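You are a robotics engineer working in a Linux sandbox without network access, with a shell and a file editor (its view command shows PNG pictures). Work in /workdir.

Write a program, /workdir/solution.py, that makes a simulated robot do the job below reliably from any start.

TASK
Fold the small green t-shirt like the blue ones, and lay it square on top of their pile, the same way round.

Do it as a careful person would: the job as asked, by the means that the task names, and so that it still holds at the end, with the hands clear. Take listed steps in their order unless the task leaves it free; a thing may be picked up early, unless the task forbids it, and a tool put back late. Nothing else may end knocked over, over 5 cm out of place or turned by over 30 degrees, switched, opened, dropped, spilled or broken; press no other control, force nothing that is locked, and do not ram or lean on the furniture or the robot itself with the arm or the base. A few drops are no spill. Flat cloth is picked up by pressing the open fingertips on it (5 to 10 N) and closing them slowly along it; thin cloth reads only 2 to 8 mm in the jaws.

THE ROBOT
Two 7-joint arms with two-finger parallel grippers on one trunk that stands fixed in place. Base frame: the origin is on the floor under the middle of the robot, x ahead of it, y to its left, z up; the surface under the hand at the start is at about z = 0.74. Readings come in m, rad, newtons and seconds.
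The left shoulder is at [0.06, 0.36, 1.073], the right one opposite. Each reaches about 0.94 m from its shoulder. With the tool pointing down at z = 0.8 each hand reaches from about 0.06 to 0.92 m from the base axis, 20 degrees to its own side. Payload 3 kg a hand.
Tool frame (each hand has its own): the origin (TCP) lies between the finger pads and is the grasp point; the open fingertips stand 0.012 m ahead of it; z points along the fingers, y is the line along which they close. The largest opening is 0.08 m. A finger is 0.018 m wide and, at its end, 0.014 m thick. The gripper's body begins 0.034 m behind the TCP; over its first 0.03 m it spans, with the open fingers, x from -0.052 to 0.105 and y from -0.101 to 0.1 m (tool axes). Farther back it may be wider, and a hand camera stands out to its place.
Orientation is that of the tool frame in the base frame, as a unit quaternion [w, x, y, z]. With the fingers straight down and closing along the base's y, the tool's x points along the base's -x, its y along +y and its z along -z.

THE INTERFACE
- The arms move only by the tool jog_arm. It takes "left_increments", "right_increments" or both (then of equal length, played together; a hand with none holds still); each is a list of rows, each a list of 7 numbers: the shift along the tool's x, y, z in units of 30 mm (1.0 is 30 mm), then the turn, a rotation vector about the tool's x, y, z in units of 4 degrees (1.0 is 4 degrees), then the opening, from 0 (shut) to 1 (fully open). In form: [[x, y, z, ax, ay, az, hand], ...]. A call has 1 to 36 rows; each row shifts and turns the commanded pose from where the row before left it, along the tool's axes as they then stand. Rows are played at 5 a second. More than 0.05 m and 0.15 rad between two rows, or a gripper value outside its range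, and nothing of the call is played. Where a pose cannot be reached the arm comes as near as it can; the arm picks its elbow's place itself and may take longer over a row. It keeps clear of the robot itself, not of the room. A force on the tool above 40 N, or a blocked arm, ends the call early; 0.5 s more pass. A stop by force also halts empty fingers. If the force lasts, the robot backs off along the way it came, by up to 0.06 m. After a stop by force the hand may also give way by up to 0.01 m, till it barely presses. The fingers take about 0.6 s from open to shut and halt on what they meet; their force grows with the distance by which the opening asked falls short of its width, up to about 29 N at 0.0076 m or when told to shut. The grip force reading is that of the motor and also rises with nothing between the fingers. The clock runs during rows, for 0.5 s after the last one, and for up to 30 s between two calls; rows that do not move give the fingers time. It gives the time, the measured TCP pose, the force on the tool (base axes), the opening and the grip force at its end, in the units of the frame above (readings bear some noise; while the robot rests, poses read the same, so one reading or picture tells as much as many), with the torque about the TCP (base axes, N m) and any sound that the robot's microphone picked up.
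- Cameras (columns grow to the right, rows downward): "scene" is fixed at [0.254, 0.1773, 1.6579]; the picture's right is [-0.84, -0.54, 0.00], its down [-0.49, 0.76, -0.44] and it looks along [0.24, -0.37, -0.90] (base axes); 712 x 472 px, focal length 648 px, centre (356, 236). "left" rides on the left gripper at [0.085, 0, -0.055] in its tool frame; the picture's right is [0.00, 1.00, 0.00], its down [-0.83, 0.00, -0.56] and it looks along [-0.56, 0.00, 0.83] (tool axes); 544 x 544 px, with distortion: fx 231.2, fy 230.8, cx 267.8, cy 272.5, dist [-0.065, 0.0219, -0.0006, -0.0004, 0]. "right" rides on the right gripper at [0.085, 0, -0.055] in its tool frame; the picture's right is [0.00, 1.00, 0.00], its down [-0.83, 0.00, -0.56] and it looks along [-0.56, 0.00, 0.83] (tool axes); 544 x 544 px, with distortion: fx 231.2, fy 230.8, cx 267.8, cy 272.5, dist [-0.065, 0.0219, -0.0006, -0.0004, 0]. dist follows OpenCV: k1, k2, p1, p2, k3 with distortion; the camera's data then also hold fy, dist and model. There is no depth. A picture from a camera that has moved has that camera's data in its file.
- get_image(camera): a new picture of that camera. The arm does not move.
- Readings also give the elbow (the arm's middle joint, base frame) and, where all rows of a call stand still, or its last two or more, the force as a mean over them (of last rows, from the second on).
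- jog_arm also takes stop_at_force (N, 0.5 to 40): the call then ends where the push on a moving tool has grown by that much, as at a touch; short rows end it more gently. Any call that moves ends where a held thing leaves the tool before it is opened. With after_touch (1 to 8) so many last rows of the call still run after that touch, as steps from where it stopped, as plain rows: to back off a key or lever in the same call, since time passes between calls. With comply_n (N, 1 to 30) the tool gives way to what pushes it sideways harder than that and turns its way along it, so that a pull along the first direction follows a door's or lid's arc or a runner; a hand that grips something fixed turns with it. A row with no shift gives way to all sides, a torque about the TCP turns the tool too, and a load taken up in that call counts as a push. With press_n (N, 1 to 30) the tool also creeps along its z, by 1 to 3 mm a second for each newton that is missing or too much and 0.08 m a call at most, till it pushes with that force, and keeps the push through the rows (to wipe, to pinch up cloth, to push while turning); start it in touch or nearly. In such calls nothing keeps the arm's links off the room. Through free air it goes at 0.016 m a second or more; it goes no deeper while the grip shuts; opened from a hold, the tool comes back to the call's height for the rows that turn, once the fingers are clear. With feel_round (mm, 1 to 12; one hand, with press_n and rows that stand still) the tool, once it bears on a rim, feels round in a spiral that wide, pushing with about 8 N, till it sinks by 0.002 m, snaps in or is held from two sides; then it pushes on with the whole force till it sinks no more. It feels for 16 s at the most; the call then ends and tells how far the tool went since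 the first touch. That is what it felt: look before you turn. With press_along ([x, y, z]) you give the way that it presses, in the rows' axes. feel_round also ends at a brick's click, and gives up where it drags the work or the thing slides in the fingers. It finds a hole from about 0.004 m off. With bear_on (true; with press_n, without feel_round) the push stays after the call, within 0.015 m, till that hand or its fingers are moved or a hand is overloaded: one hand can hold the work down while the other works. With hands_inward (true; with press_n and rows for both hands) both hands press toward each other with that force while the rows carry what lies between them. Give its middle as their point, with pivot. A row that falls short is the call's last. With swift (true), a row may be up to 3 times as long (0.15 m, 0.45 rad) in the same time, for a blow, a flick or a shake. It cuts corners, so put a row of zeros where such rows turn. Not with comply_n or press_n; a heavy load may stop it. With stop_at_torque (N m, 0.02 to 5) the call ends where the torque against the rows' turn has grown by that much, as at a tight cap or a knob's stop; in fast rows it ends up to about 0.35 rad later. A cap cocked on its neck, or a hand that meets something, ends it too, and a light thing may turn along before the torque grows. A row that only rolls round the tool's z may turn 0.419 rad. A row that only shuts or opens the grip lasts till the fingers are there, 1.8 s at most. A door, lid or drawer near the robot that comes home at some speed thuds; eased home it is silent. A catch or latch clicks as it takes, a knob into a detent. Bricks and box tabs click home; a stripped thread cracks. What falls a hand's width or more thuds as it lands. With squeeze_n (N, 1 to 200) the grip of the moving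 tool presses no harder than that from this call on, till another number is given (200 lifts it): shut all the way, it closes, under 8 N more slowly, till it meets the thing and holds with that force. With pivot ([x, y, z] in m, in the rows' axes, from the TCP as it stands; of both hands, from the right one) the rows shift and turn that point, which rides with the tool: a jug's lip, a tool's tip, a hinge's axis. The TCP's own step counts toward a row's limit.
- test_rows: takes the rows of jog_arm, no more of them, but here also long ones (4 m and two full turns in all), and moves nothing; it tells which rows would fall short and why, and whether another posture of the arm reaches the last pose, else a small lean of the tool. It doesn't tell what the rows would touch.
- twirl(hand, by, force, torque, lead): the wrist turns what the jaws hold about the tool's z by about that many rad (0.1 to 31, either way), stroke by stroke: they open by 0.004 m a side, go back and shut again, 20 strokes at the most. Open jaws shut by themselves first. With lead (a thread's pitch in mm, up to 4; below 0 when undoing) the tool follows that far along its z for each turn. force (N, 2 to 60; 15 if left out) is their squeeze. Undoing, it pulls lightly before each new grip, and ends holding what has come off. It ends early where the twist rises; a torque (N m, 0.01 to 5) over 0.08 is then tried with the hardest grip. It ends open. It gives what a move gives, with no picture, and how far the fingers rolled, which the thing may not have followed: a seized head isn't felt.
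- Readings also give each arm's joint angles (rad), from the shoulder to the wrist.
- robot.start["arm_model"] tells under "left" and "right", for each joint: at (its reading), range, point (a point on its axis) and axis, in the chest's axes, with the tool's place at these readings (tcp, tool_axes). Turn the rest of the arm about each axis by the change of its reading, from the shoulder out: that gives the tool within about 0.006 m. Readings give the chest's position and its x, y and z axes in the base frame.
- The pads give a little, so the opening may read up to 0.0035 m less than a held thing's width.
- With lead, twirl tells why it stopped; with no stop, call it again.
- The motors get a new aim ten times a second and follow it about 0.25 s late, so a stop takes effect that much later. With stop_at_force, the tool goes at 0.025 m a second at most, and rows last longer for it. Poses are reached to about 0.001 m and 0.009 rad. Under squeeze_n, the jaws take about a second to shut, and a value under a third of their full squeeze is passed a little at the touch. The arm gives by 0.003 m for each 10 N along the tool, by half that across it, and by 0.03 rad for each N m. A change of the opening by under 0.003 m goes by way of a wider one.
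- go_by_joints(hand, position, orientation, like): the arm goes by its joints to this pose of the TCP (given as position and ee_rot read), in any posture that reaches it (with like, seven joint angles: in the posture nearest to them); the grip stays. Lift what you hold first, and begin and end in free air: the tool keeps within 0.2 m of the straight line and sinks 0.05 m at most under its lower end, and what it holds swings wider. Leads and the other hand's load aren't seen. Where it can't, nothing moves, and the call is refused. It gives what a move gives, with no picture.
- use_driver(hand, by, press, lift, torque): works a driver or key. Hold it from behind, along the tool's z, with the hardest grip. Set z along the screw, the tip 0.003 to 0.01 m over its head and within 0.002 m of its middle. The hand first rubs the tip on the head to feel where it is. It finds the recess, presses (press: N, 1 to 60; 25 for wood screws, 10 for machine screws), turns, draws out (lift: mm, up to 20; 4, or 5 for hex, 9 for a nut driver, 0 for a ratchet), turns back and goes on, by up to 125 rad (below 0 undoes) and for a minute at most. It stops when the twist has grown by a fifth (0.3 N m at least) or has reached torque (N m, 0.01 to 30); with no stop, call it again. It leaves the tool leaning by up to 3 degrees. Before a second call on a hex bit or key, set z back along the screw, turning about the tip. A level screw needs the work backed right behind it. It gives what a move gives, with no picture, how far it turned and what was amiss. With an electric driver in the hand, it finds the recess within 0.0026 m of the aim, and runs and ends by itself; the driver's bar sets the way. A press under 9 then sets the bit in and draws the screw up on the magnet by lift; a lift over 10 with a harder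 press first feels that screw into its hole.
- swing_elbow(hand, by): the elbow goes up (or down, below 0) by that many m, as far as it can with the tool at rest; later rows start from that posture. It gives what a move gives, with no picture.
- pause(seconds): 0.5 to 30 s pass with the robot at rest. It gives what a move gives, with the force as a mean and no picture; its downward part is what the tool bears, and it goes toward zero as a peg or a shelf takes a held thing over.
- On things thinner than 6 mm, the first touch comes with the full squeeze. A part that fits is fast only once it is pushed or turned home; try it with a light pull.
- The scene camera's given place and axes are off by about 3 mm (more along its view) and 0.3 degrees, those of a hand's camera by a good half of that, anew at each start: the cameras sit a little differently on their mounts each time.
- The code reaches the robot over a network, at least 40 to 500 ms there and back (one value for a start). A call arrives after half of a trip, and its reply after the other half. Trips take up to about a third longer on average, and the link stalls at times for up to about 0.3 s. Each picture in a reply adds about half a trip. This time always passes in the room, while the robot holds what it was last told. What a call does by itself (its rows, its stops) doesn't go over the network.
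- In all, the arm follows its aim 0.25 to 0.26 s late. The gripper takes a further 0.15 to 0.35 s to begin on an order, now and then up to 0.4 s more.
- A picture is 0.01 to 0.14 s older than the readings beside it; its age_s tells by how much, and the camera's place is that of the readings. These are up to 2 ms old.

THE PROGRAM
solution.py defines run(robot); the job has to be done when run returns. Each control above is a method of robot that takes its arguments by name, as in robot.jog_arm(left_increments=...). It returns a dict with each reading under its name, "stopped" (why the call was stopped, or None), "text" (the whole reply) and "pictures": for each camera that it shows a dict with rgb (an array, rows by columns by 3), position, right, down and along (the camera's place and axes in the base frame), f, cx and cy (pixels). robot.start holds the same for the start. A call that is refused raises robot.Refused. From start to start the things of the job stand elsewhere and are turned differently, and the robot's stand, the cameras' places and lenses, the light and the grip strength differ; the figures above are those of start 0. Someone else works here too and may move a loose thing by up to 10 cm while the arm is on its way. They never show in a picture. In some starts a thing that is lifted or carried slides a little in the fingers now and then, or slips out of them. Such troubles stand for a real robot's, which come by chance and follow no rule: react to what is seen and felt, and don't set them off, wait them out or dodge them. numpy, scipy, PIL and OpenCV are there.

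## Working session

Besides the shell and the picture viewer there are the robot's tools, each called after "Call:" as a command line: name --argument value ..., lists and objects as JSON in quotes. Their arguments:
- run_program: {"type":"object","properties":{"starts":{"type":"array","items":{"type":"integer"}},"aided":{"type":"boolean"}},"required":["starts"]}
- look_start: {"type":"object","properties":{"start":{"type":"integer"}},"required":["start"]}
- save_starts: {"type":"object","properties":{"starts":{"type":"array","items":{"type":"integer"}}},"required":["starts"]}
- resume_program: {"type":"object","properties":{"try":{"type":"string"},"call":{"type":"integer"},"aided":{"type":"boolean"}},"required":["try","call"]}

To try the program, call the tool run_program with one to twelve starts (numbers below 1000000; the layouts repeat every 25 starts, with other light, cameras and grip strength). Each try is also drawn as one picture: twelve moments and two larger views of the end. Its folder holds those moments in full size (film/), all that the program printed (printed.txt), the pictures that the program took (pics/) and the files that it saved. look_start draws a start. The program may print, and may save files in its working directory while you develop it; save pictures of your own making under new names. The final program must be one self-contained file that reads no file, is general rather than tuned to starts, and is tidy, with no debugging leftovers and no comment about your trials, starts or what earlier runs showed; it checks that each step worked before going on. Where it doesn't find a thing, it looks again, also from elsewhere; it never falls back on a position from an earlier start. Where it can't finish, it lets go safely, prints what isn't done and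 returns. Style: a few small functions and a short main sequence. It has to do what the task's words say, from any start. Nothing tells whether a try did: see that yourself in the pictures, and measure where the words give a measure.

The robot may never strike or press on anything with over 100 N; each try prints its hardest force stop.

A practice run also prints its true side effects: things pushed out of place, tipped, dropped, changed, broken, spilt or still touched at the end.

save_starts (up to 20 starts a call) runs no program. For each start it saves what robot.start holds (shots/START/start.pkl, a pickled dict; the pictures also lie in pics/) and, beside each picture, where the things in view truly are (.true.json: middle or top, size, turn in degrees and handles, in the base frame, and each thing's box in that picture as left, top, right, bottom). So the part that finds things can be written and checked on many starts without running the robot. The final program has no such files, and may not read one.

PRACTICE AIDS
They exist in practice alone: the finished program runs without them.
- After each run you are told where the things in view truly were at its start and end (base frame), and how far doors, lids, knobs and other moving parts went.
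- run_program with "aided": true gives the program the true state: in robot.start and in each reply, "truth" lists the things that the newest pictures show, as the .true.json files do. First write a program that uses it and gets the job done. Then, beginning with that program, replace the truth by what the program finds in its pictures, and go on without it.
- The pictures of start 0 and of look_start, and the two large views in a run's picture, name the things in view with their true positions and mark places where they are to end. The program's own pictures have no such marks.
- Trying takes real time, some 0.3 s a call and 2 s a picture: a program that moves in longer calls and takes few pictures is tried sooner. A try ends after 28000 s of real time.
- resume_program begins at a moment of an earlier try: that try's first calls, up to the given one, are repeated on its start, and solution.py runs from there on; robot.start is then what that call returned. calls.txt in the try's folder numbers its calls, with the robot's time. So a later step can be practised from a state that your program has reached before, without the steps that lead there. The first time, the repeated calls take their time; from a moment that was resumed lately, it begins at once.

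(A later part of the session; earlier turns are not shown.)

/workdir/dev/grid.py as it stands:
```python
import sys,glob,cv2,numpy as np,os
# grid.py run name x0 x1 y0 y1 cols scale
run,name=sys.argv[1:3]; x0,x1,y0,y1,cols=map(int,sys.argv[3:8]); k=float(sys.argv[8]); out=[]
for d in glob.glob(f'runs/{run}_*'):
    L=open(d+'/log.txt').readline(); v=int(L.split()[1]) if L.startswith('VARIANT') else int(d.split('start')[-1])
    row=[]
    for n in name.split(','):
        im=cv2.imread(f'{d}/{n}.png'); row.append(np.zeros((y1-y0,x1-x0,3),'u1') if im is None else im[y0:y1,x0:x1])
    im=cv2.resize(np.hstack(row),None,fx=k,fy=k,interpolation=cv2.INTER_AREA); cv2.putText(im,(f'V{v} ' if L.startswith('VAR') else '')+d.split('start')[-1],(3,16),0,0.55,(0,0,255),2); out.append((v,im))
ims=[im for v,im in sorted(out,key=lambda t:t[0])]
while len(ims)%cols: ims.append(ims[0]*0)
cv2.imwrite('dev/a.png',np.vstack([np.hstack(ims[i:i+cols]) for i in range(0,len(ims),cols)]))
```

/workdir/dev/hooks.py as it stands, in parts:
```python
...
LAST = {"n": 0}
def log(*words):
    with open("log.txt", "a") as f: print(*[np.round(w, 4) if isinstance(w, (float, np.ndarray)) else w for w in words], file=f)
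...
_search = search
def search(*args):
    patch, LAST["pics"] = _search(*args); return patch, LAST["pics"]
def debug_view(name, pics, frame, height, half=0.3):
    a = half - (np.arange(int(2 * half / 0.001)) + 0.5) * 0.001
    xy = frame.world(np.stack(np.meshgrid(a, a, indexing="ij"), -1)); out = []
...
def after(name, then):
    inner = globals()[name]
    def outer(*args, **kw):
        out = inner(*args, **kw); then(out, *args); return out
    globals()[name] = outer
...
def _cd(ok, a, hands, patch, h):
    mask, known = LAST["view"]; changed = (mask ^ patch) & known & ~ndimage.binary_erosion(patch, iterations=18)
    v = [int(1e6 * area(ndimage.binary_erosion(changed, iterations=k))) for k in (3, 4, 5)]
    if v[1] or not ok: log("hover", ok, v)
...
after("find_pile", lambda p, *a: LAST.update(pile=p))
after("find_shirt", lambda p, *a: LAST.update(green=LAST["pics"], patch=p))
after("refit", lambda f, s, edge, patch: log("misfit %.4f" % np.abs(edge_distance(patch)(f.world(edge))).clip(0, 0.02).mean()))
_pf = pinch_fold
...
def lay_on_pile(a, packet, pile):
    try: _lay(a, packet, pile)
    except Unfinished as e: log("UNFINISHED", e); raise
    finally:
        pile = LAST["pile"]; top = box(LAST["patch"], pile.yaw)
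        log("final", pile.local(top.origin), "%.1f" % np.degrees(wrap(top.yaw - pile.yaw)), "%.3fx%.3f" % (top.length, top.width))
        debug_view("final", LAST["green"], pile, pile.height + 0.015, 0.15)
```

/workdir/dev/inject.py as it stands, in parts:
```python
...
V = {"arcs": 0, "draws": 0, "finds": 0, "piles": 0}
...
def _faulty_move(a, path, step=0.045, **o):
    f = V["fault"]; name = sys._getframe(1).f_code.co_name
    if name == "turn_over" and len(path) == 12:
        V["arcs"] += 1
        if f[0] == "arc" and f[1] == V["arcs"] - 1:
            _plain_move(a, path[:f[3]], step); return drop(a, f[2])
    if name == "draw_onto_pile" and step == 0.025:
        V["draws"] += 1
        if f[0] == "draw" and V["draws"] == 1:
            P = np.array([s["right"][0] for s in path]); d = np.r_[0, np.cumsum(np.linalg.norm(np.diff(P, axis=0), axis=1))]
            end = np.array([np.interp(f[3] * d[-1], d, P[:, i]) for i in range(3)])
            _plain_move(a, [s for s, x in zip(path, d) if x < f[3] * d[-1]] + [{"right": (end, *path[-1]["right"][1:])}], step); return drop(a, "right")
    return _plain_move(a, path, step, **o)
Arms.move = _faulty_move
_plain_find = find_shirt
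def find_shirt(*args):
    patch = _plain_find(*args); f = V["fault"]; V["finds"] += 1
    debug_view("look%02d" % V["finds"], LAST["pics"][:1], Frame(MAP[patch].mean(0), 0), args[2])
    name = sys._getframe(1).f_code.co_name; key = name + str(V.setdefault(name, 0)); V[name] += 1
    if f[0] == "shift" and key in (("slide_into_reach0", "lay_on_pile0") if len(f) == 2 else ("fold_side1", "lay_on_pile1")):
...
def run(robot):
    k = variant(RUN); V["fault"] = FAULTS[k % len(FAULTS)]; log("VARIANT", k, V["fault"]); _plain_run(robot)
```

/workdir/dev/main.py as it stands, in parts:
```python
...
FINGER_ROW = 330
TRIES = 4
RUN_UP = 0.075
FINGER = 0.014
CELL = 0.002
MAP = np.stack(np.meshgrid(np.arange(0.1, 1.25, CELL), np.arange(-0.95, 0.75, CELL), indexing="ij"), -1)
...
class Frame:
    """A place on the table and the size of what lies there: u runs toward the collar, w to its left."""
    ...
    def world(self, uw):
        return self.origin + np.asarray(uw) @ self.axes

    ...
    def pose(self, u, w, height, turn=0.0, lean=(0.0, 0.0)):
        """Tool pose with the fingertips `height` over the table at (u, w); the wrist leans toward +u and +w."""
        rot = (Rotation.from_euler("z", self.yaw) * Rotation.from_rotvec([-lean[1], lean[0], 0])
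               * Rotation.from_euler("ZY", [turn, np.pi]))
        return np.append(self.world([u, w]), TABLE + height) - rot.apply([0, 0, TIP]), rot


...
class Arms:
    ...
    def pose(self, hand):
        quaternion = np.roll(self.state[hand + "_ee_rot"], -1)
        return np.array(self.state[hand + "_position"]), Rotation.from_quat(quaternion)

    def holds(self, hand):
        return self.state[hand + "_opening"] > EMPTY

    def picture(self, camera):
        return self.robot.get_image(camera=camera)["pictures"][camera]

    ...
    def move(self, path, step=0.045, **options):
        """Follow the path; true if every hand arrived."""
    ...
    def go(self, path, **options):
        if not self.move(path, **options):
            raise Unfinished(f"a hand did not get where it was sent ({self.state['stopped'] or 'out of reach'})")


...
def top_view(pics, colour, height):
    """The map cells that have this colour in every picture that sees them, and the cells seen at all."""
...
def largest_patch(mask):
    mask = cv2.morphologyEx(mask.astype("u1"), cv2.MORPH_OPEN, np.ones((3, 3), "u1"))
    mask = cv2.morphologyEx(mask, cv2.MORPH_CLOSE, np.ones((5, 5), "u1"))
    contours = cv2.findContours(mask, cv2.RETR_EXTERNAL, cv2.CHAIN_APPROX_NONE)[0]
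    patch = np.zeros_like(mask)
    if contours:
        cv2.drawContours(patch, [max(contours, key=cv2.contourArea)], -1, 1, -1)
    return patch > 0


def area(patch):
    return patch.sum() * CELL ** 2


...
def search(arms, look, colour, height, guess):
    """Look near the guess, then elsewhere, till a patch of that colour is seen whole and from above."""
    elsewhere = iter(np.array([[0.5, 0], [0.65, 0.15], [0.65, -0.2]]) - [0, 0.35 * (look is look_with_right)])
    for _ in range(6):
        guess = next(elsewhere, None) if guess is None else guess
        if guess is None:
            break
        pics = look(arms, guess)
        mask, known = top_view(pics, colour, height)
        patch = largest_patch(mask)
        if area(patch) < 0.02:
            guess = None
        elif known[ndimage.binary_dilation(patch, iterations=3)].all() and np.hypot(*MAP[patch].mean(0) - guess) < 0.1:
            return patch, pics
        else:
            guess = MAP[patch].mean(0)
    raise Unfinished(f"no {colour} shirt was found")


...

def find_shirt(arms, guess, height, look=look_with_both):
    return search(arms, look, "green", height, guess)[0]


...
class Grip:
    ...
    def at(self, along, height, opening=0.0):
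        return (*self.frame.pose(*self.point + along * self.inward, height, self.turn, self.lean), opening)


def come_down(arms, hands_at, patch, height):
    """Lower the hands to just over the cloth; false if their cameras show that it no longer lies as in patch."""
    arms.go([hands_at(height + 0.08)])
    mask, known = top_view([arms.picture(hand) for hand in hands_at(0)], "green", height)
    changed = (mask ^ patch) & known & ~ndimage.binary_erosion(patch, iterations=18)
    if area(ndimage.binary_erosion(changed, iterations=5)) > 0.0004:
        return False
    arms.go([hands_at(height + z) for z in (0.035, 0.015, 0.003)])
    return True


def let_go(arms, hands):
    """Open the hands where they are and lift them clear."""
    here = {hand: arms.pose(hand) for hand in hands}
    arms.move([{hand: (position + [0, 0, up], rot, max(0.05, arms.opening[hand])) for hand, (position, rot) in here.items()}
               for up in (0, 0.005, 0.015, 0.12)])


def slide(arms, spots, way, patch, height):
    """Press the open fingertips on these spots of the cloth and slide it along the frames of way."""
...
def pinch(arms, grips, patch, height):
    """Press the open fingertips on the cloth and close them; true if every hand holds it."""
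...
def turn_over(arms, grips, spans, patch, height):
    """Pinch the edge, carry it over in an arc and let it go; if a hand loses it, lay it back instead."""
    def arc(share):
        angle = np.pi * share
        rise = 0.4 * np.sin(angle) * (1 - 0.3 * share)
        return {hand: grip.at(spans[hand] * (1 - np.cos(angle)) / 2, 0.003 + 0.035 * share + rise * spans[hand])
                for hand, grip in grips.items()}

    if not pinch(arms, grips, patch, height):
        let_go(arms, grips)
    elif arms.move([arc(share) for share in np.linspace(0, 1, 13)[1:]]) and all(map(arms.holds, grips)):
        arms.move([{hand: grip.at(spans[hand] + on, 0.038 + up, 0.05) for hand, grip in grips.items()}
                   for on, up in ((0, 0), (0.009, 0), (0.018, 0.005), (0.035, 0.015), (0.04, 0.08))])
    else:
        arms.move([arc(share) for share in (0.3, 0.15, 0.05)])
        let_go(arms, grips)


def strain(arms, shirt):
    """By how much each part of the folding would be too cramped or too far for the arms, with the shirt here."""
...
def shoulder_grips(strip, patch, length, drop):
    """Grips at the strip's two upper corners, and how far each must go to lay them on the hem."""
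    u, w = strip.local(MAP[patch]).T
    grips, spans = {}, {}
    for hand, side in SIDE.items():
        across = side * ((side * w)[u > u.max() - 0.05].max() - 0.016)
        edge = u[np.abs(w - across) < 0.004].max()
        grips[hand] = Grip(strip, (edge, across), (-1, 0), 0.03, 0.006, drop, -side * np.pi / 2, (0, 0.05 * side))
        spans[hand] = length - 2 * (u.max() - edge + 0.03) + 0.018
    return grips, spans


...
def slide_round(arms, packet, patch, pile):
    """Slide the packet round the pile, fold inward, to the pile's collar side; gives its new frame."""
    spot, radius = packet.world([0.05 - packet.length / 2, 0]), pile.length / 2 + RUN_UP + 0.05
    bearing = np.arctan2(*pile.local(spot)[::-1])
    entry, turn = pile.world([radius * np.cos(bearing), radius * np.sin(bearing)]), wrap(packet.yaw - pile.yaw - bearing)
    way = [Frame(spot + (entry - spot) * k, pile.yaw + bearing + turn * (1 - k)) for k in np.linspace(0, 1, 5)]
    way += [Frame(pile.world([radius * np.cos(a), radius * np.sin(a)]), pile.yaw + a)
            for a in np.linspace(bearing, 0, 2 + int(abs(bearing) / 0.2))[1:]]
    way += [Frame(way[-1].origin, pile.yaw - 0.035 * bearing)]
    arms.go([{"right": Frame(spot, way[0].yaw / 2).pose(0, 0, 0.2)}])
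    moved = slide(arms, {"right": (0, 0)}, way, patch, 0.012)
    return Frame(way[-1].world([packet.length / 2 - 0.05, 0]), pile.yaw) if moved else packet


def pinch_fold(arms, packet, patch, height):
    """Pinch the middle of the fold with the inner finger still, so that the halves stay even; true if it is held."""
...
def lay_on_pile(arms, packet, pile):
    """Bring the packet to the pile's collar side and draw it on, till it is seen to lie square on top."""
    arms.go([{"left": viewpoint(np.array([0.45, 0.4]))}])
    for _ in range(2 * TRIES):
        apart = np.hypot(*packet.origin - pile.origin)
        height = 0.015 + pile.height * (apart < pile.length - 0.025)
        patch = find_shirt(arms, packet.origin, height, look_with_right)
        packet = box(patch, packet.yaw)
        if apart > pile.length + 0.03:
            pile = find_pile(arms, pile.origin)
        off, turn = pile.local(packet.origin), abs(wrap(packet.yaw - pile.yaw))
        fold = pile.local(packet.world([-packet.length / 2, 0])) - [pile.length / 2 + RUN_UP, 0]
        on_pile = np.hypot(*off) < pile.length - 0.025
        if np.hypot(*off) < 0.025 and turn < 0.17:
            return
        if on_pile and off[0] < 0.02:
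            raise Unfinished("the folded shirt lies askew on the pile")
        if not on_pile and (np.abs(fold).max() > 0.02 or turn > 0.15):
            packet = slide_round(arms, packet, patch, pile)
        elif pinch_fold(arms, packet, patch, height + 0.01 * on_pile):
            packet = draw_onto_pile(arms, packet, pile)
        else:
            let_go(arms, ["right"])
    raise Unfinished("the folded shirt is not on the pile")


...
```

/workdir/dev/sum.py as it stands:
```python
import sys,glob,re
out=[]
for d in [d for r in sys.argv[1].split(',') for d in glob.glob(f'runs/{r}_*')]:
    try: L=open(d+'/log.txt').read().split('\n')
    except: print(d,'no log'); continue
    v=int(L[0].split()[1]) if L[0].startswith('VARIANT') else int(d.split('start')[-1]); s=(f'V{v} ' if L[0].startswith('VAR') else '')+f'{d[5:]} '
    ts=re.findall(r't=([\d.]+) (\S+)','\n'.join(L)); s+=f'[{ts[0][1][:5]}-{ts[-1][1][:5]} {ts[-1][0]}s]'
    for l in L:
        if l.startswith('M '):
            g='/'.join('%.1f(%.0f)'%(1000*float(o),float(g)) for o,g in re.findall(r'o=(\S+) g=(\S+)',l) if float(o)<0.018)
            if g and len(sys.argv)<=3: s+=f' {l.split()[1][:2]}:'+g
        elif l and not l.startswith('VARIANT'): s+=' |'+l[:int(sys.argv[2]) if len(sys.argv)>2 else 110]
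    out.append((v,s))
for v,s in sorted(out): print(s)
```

View /workdir/dev/a.png

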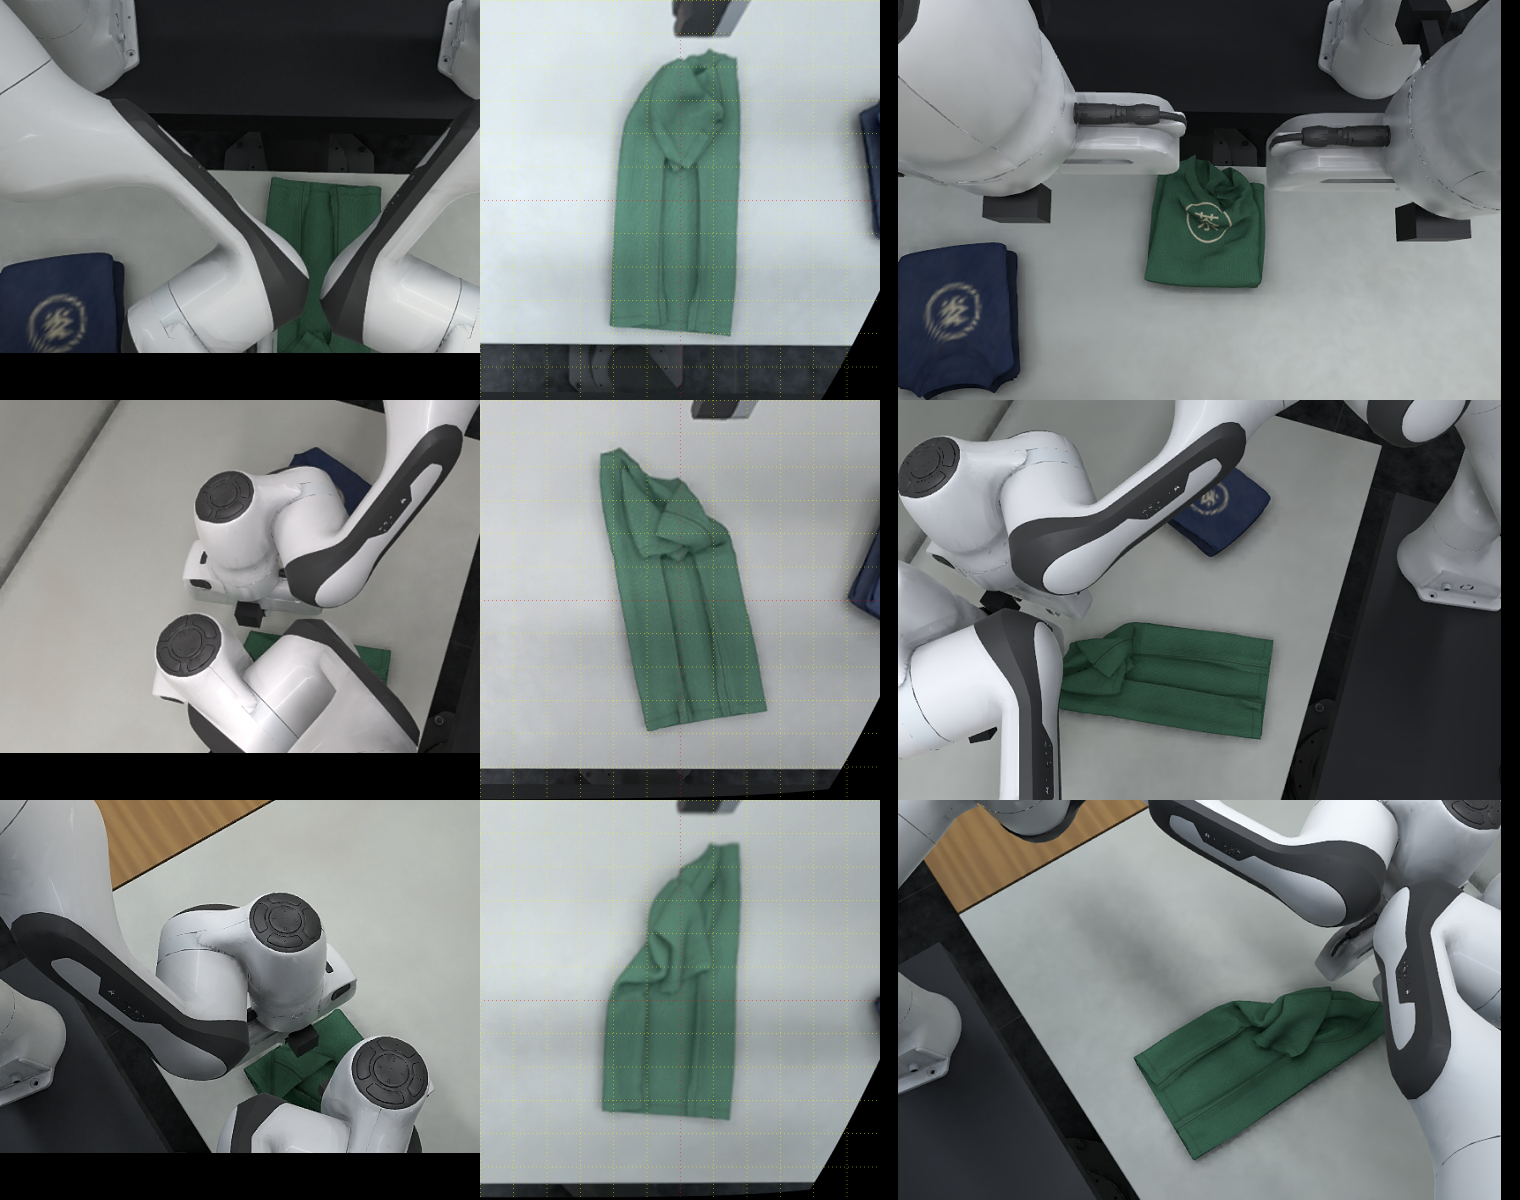

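```bash
cd /workdir && cp dev/main.py dev/main_018.py && python3 - <<'E'
s=open('dev/main.py').read()
def rep(a,b):
    global s
    assert s.count(a)==1,a
    s=s.replace(a,b)
rep('''        if not self.move(path, **options):
            raise''','''        if not self.move(path, **options) and (self.state["stopped"] or not self.move(path[-1:], **options)):
            raise''')
rep('''    """Pinch the edge, carry it over in an arc and let it go; if a hand loses it, lay it back instead."""''',
    '''    """Pinch the edge, carry it over in an arc and let it go; if it is stopped or lost early, lay it back instead."""''')
rep('''    if not pinch(arms, grips, patch, height):
        let_go(arms, grips)
    elif arms.move([arc(share) for share in np.linspace(0, 1, 13)[1:]]) and all(map(arms.holds, grips)):
        arms.move([{hand: grip.at(spans[hand] + on, 0.038 + up, 0.05) for hand, grip in grips.items()}
                   for on, up in ((0, 0), (0.009, 0), (0.018, 0.005), (0.035, 0.015), (0.04, 0.08))])
    else:
        arms.move([arc(share) for share in (0.3, 0.15, 0.05)])
        let_go(arms, grips)
''','''    if not pinch(arms, grips, patch, height):
        return let_go(arms, grips)
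    way = [arc(share) for share in np.linspace(0, 1, 13)[1:]]
    if not arms.move(way):
        reached = np.argmin([sum(np.linalg.norm(stop[hand][0] - arms.pose(hand)[0]) for hand in grips) for stop in way])
        if reached < EARLY or all(map(arms.holds, grips)) or not arms.move(way[reached:]):
            arms.move(way[reached::-1])
            return let_go(arms, grips)
    arms.move([{hand: grip.at(spans[hand] + on, 0.038 + up, 0.05) for hand, grip in grips.items()}
               for on, up in ((0, 0), (0.009, 0), (0.018, 0.005), (0.035, 0.015), (0.04, 0.08))])
''')
rep('TRIES = 4\n','TRIES = 4\nEARLY = 5\n')
rep('''        across = side * ((side * w)[u > u.max() - 0.05].max() - 0.016)
''','''        across = side * max((side * w)[u > u.max() - 0.05].max() - 0.016, 0.066)
''')
rep('''    arms.go([hands_at(height + 0.08)])
    mask, known = top_view([arms.picture(hand) for hand in hands_at(0)], "green", height)
    changed = (mask ^ patch) & known & ~ndimage.binary_erosion(patch, iterations=18)
    if area(ndimage.binary_erosion(changed, iterations=5)) > 0.0004:
        return False
''','''    arms.go([hands_at(height + 0.08)])
    if patch is not None:
        mask, known = top_view([arms.picture(hand) for hand in hands_at(0)], "green", height)
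        changed = (mask ^ patch) & known & ~ndimage.binary_erosion(patch, iterations=18)
        if area(ndimage.binary_erosion(changed, iterations=5)) > 0.0004:
            return False
''')
rep('''    arms.go([{"right": Frame(spot, way[0].yaw / 2).pose(0, 0, 0.2)}])
    moved = slide(arms, {"right": (0, 0)}, way, patch, 0.012)
    return Frame(way[-1].world([packet.length / 2 - 0.05, 0]), pile.yaw) if moved else packet
''','''    half_turned = [{"right": Frame(spot, way[0].yaw / 2).pose(0, 0, 0.2)}]
    arms.go(half_turned)
    if slide(arms, {"right": (0, 0)}, way, patch, 0.012):
        return Frame(way[-1].world([packet.length / 2 - 0.05, 0]), pile.yaw)
    arms.go(half_turned)
    return packet
''')
rep('''        patch = find_shirt(arms, packet.origin, height, look_with_right)
''','''        patch, pics = search(arms, look_with_right, "green", height, packet.origin)
''')
rep('''        if np.hypot(*off) < 0.025 and turn < 0.17:
            return
''','''        uncovered = area(top_view(pics, "blue", pile.height)[0]) / (pile.length * pile.width)
        if np.hypot(*off) < 0.025 and turn < 0.17 and uncovered < 0.3:
            return
''')
rep('''        elif pinch_fold(arms, packet, patch, height + 0.01 * on_pile):''','''        elif pinch_fold(arms, packet, None if on_pile else patch, height + 0.01 * on_pile):''')
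rep('''def find_shirt(arms, guess, height, look=look_with_both):
    return search(arms, look, "green", height, guess)[0]''','''def find_shirt(arms, guess, height):
    return search(arms, look_with_both, "green", height, guess)[0]''')
open('dev/main.py','w').write(s)

s=open('dev/hooks.py').read()
rep('''    patch, LAST["pics"] = _search(*args); return patch, LAST["pics"]''','''    patch, LAST["pics"] = _search(*args)
    if args[2] == "green": LAST.update(green=LAST["pics"], patch=patch)
    return patch, LAST["pics"]''')
rep('''after("find_shirt", lambda p, *a: LAST.update(green=LAST["pics"], patch=p))\n''','')
rep('''    mask, known = LAST["view"]; changed''','''    if patch is None: return
    mask, known = LAST["view"]; changed''')
rep('''"%.3fx%.3f" % (top.length, top.width))''','''"%.3fx%.3f" % (top.length, top.width), "blue %.2f" % (area(top_view(LAST["green"], "blue", pile.height)[0]) / pile.length / pile.width))''')
open('dev/hooks.py','w').write(s)

s=open('dev/inject.py').read()
s=s[:s.index('RUN =')]+'''RUN = "23"
FAULTS = [("arc", 2, "left", 2, 0), ("arc", 2, "right", 4, 0), ("arc", 2, "left", 6, 0), ("arc", 2, "right", 8, 0), ("arc", 2, "left", 10, 0),
          ("arc", 2, "left", 2, 99), ("arc", 2, "right", 4, 99),
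          ("arc", 0, "right", 4, 0), ("arc", 1, "left", 8, 0), ("arc", 1, "right", 4, 0),
          ("draw", 0, "right", 0.45, 5), ("shift", 5)]
'''+s[s.index('V = {'):]
rep('name == "turn_over" and len(path) == 12:','name == "turn_over" and len(path) == 12 and a.holds(list(path[0])[0]) and a.holds(list(path[0])[-1]):')
rep('''_plain_find = find_shirt
def find_shirt(*args):
    patch = _plain_find(*args); f = V["fault"]; V["finds"] += 1
    debug_view("look%02d" % V["finds"], LAST["pics"][:1], Frame(MAP[patch].mean(0), 0), args[2])
''','''_plain_find = search
def search(*args):
    patch, pics = _plain_find(*args); f = V["fault"]
    if args[2] != "green": return patch, pics
    V["finds"] += 1
    debug_view("look%02d" % V["finds"], LAST["pics"][:1], Frame(MAP[patch].mean(0), 0), args[3])
''')
rep('''(0, 1))
    return patch''','''(0, 1))
    return patch, pics''')
rep('''log("VARIANT", k, V["fault"]);''','''log("VARIANT", k, V["fault"]); globals()["EARLY"] = V["fault"][-1];''')
open('dev/inject.py','w').write(s)
E
rm -f /tmp/var_23_*; cat dev/main.py dev/hooks.py dev/inject.py > solution.py; python3 -c "import solution"
```

```text
(no output)
```

Call:
run_program --starts '[500,502,503,504,505,506,507,509,511,515,516,519]'

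```text
start 500: the program ran to its end; ended at 164 s after 91 calls; force stops 0; side effects: none; picture: runs/023_start500/film.png
truly, at the start (base frame, m): small green t-shirt middle [0.496, 0.048, 0.742]; folded blue t-shirt middle [0.419, -0.398, 0.771], turned -115.0 degrees; folded blue t-shirt middle [0.428, -0.394, 0.75], turned -118.0 degrees
truly, at the end (base frame, m): small green t-shirt middle [0.405, -0.398, 0.795]; folded blue t-shirt middle [0.419, -0.398, 0.771], turned -115.0 degrees; folded blue t-shirt middle [0.428, -0.394, 0.75], turned -118.0 degrees
The green shirt lies folded on the pile.

start 502: the program ran to its end; ended at 137 s after 81 calls; force stops 0; side effects: none; picture: runs/023_start502/film.png
truly, at the start (base frame, m): small green t-shirt middle [0.542, 0.006, 0.742]; folded blue t-shirt middle [0.433, -0.423, 0.771], turned -69.0 degrees; folded blue t-shirt middle [0.441, -0.414, 0.75], turned -71.0 degrees
truly, at the end (base frame, m): small green t-shirt middle [0.429, -0.426, 0.793]; folded blue t-shirt middle [0.431, -0.423, 0.771], turned -69.0 degrees; folded blue t-shirt middle [0.441, -0.414, 0.75], turned -71.0 degrees
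The green shirt lies folded on the pile.

start 503: the program ran to its end; ended at 150 s after 91 calls; force stops 0; side effects: none; picture: runs/023_start503/film.png
truly, at the start (base frame, m): small green t-shirt middle [0.494, 0.133, 0.742]; folded blue t-shirt middle [0.531, -0.332, 0.771], turned -111.0 degrees; folded blue t-shirt middle [0.54, -0.328, 0.75], turned -114.0 degrees
truly, at the end (base frame, m): small green t-shirt middle [0.529, -0.334, 0.794]; folded blue t-shirt middle [0.521, -0.328, 0.771], turned -112.0 degrees; folded blue t-shirt middle [0.538, -0.327, 0.75], turned -114.0 degrees
The green shirt lies folded on the pile.

start 504: the program ran to its end; ended at 187 s after 101 calls; force stops 0; side effects: none; picture: runs/023_start504/film.png
truly, at the start (base frame, m): small green t-shirt middle [0.558, -0.02, 0.742]; folded blue t-shirt middle [0.573, -0.525, 0.771], turned -98.0 degrees; folded blue t-shirt middle [0.583, -0.528, 0.75], turned -101.0 degrees
truly, at the end (base frame, m): small green t-shirt middle [0.571, -0.517, 0.793]; folded blue t-shirt middle [0.572, -0.525, 0.771], turned -98.0 degrees; folded blue t-shirt middle [0.583, -0.528, 0.75], turned -101.0 degrees
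The green shirt lies folded on the pile.

start 505: the program ran to its end; ended at 127 s after 69 calls; force stops 0; side effects: none; picture: runs/023_start505/film.png
truly, at the start (base frame, m): small green t-shirt middle [0.584, 0.101, 0.742]; folded blue t-shirt middle [0.486, -0.383, 0.771], turned -80.0 degrees; folded blue t-shirt middle [0.496, -0.371, 0.75], turned -83.0 degrees
truly, at the end (base frame, m): small green t-shirt middle [0.437, -0.011, 0.75]
Not done: the shirt is not folded in half

start 506: the program ran to its end; ended at 129 s after 82 calls; force stops 0; side effects: none; picture: runs/023_start506/film.png
truly, at the start (base frame, m): small green t-shirt middle [0.509, 0.071, 0.742]; folded blue t-shirt middle [0.538, -0.318, 0.771], turned -81.0 degrees; folded blue t-shirt middle [0.549, -0.307, 0.75], turned -83.0 degrees
truly, at the end (base frame, m): small green t-shirt middle [0.539, -0.319, 0.795]; folded blue t-shirt middle [0.537, -0.319, 0.771], turned -81.0 degrees; folded blue t-shirt middle [0.549, -0.307, 0.75], turned -83.0 degrees
The green shirt lies folded on the pile.

start 507: the program ran to its end; ended at 189 s after 114 calls; force stops 0; side effects: none; picture: runs/023_start507/film.png
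truly, at the start (base frame, m): small green t-shirt middle [0.626, 0.09, 0.742]; folded blue t-shirt middle [0.497, -0.37, 0.771], turned -87.0 degrees; folded blue t-shirt middle [0.509, -0.364, 0.75], turned -89.0 degrees
truly, at the end (base frame, m): small green t-shirt middle [0.495, -0.369, 0.794]; folded blue t-shirt middle [0.497, -0.37, 0.771], turned -87.0 degrees; folded blue t-shirt middle [0.509, -0.364, 0.75], turned -89.0 degrees
The green shirt lies folded on the pile.

start 509: the program ran to its end; ended at 199 s after 104 calls; force stops 0; side effects: none; picture: runs/023_start509/film.png
truly, at the start (base frame, m): small green t-shirt middle [0.476, 0.037, 0.742]; folded blue t-shirt middle [0.457, -0.377, 0.771], turned -81.0 degrees; folded blue t-shirt middle [0.468, -0.367, 0.75], turned -84.0 degrees
truly, at the end (base frame, m): small green t-shirt middle [0.456, -0.38, 0.793]; folded blue t-shirt middle [0.445, -0.379, 0.771], turned -82.0 degrees; folded blue t-shirt middle [0.465, -0.367, 0.75], turned -84.0 degrees
The green shirt lies folded on the pile.

start 511: the program ran to its end; ended at 139 s after 82 calls; force stops 0; side effects: none; picture: runs/023_start511/film.png
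truly, at the start (base frame, m): small green t-shirt middle [0.544, -0.025, 0.742]; folded blue t-shirt middle [0.533, -0.491, 0.771], turned -96.0 degrees; folded blue t-shirt middle [0.543, -0.493, 0.75], turned -98.0 degrees
truly, at the end (base frame, m): small green t-shirt middle [0.533, -0.487, 0.792]; folded blue t-shirt middle [0.519, -0.489, 0.771], turned -96.0 degrees; folded blue t-shirt middle [0.539, -0.493, 0.75], turned -99.0 degrees
The green shirt lies folded on the pile.

start 515: the program ran to its end; ended at 154 s after 91 calls; force stops 0; side effects: none; picture: runs/023_start515/film.png
truly, at the start (base frame, m): small green t-shirt middle [0.545, -0.069, 0.742]; folded blue t-shirt middle [0.498, -0.54, 0.771], turned -57.0 degrees; folded blue t-shirt middle [0.503, -0.534, 0.75], turned -60.0 degrees
truly, at the end (base frame, m): small green t-shirt middle [0.496, -0.546, 0.794]; folded blue t-shirt middle [0.498, -0.54, 0.771], turned -57.0 degrees; folded blue t-shirt middle [0.503, -0.534, 0.75], turned -60.0 degrees
The green shirt lies folded on the pile.

start 516: the program ran to its end; ended at 173 s after 112 calls; force stops 0; side effects: none; picture: runs/023_start516/film.png
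truly, at the start (base frame, m): small green t-shirt middle [0.597, 0.107, 0.742]; folded blue t-shirt middle [0.636, -0.35, 0.771], turned -122.0 degrees; folded blue t-shirt middle [0.644, -0.348, 0.75], turned -125.0 degrees
truly, at the end (base frame, m): small green t-shirt middle [0.631, -0.352, 0.795]; folded blue t-shirt middle [0.619, -0.338, 0.771], turned -124.0 degrees; folded blue t-shirt middle [0.643, -0.347, 0.75], turned -125.0 degrees
The green shirt lies folded on the pile.

start 519: the program ran to its end; ended at 167 s after 97 calls; force stops 0; side effects: none; picture: runs/023_start519/film.png
truly, at the start (base frame, m): small green t-shirt middle [0.555, 0.122, 0.742]; folded blue t-shirt middle [0.554, -0.409, 0.771], turned -99.0 degrees; folded blue t-shirt middle [0.564, -0.412, 0.75], turned -102.0 degrees
truly, at the end (base frame, m): small green t-shirt middle [0.554, -0.416, 0.793]; folded blue t-shirt middle [0.553, -0.409, 0.771], turned -100.0 degrees; folded blue t-shirt middle [0.564, -0.412, 0.75], turned -102.0 degrees
The green shirt lies folded on the pile.
```

```bash
cd /workdir; python3 dev/sum.py 023 130 x | sed -E 's/\|(pile|shirt|misfit)[^|]*//g' | cut -c1-700; python3 dev/grid.py 023 packet,final 0 300 0 300 3 0.9
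```

```text
V0 023_start506 [00:01-00:24 129.0s] |hover True [92, 20, 0] |strip (0.489 0.068 -0.5 0.445x0.179) |INJECT slip left 0.0 |packet (0.388 0.065 173.7 0.205x0.182) |pushed (0.817 -0.272 12.3 0.209x0.179) off [ 0.0741 -0.0048] 3.0 |final [ 0.0107 -0.0039] -3.6 0.219x0.178 blue 0.03
V1 023_start507 [00:01-00:28 188.7s] |hover True [88, 20, 0] |strip (0.576 -0.025 4.1 0.442x0.180) |INJECT slip right 0.0 |packet (0.468 -0.023 191.3 0.209x0.184) |pushed (0.783 -0.347 6.2 0.211x0.182) off [ 0.075  -0.0013] 2.5 |final [0.0069 0.0022] 2.2 0.216x0.183 blue 0.00
V2 023_start500 [00:01-00:27 163.4s] |strip (0.512 0.024 -7.2 0.447x0.181) |INJECT slip left 0.0003 |packet (0.402 0.033 167.1 0.203x0.187) |hover True [475, 316, 179] |pushed (0.671 -0.521 -22.7 0.210x0.186) off [ 0.0706 -0.0065] 2.6 |final [-0.0022 -0.0071] -1.3 0.225x0.187 blue 0.00
V3 023_start515 [00:01-00:26 153.3s] |hover True [64, 8, 0] |strip (0.526 -0.019 12.1 0.441x0.178) |INJECT slip right 0.0001 |packet (0.417 -0.037 197.4 0.209x0.180) |pushed (0.739 -0.380 36.8 0.214x0.178) off [ 0.0763 -0.0046] 3.9 |hover True [75, 4, 0] |final [ 0.0022 -0.0023] -0.3 0.213x0.179 blue 0.00
V4 023_start503 [00:01-00:25 149.3s] |strip (0.496 0.046 10.3 0.440x0.180) |INJECT slip left 0.0 |packet (0.385 0.022 190.8 0.212x0.185) |pushed (0.808 -0.440 -20.3 0.215x0.179) off [ 0.0806 -0.0035] 0.5 |final [ 0.0068 -0.0016] 0.9 0.217x0.180 blue 0.03
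V5 023_start509 [00:01-00:27 198.8s] |hover True [112, 28, 0] |strip (0.518 0.030 -0.6 0.443x0.173) |INJECT slip left 0.0 |packet (0.396 0.032 176.3 0.236x0.179) |pushed (0.745 -0.325 11.1 0.230x0.180) off [ 0.0726 -0.0004] 1.9 |final [ 0.0047 -0.0018] -1.2 0.224x0.180 blue 0.03
V6 023_start516 [00:01-00:27 172.8s] |hover True [136, 48, 4] |strip (0.577 0.024 1.2 0.444x0.185) |INJECT slip right 0.0 |packet (0.421 0.030 178.5 0.225x0.175) |pushed (0.896 -0.514 -25.6 0.235x0.168) off [ 0.0843 -0.0134] 6.7 |hover True [484, 280, 151] |final [ 0.0105 -0.0081] -0.1 0.232x0.187 blue 0.06
V7 023_start505 [00:01-00:19 126.8s] |INJECT slip right 0.0 |strip (0.544 -0.005 3.5 0.449x0.215) 
V8 023_start511 [00:02-00:24 138.4s] |INJECT slip left 0.0 |strip (0.519 -0.021 4.7 0.442x0.184) |packet (0.386 -0.032 187.1 0.230x0.184) |pushed (0.810 -0.516 -4.0 0.226x0.183) off [ 0.0616 -0.0019] 1.0 |final [0.0094 0.0056] 2.7 0.226x0.186 blue 0.05
V9 023_start502 [00:02-00:23 137.0s] |hover True [75, 12, 0] |INJECT slip right 0.0002 |strip (0.519 0.007 -4.1 0.444x0.186) |packet (0.391 0.016 175.9 0.229x0.198) |pushed (0.697 -0.311 23.1 0.224x0.196) off [0.0723 0.0002] 1.1 |final [ 0.0055 -0.0024] 1.2 0.226x0.195 blue 0.00
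V10 023_start504 [00:02-00:27 186.5s] |strip (0.542 -0.028 16.2 0.441x0.178) |packet (0.398 -0.027 189.9 0.222x0.184) |pushed (0.856 -0.565 -8.2 0.220x0.181) off [ 0.0711 -0.0005] -0.1 |INJECT slip right 0.0 |pushed (0.710 -0.541 -7.1 0.184x0.163) off [-0.0586  0.0012] 1.0 |final [0.0082 0.008 ] 3.9 0.220x0.180 blue 0.00
V11 023_start519 [00:02-00:24 167.0s] |hover True [108, 36, 0] |strip (0.534 0.022 0.6 0.441x0.186) |packet (0.413 0.018 181.5 0.220x0.186) |INJECT shift lay_on_pile0 |hover False [7376, 5780, 4380] |pushed (0.842 -0.461 -7.5 0.216x0.184) off [ 0.0748 -0.008 ] 1.6 |final [ 0.0092 -0.0058] -1.3 0.221x0.185 blue 0.00[ WARN:0@0.199] global loadsave.cpp:275 findDecoder imread_('runs/023_start505/packet.png'): can't open/read file: check file path/integrity
[ WARN:0@0.199] global loadsave.cpp:275 findDecoder imread_('runs/023_start505/final.png'): can't open/read file: check file path/integrity
```

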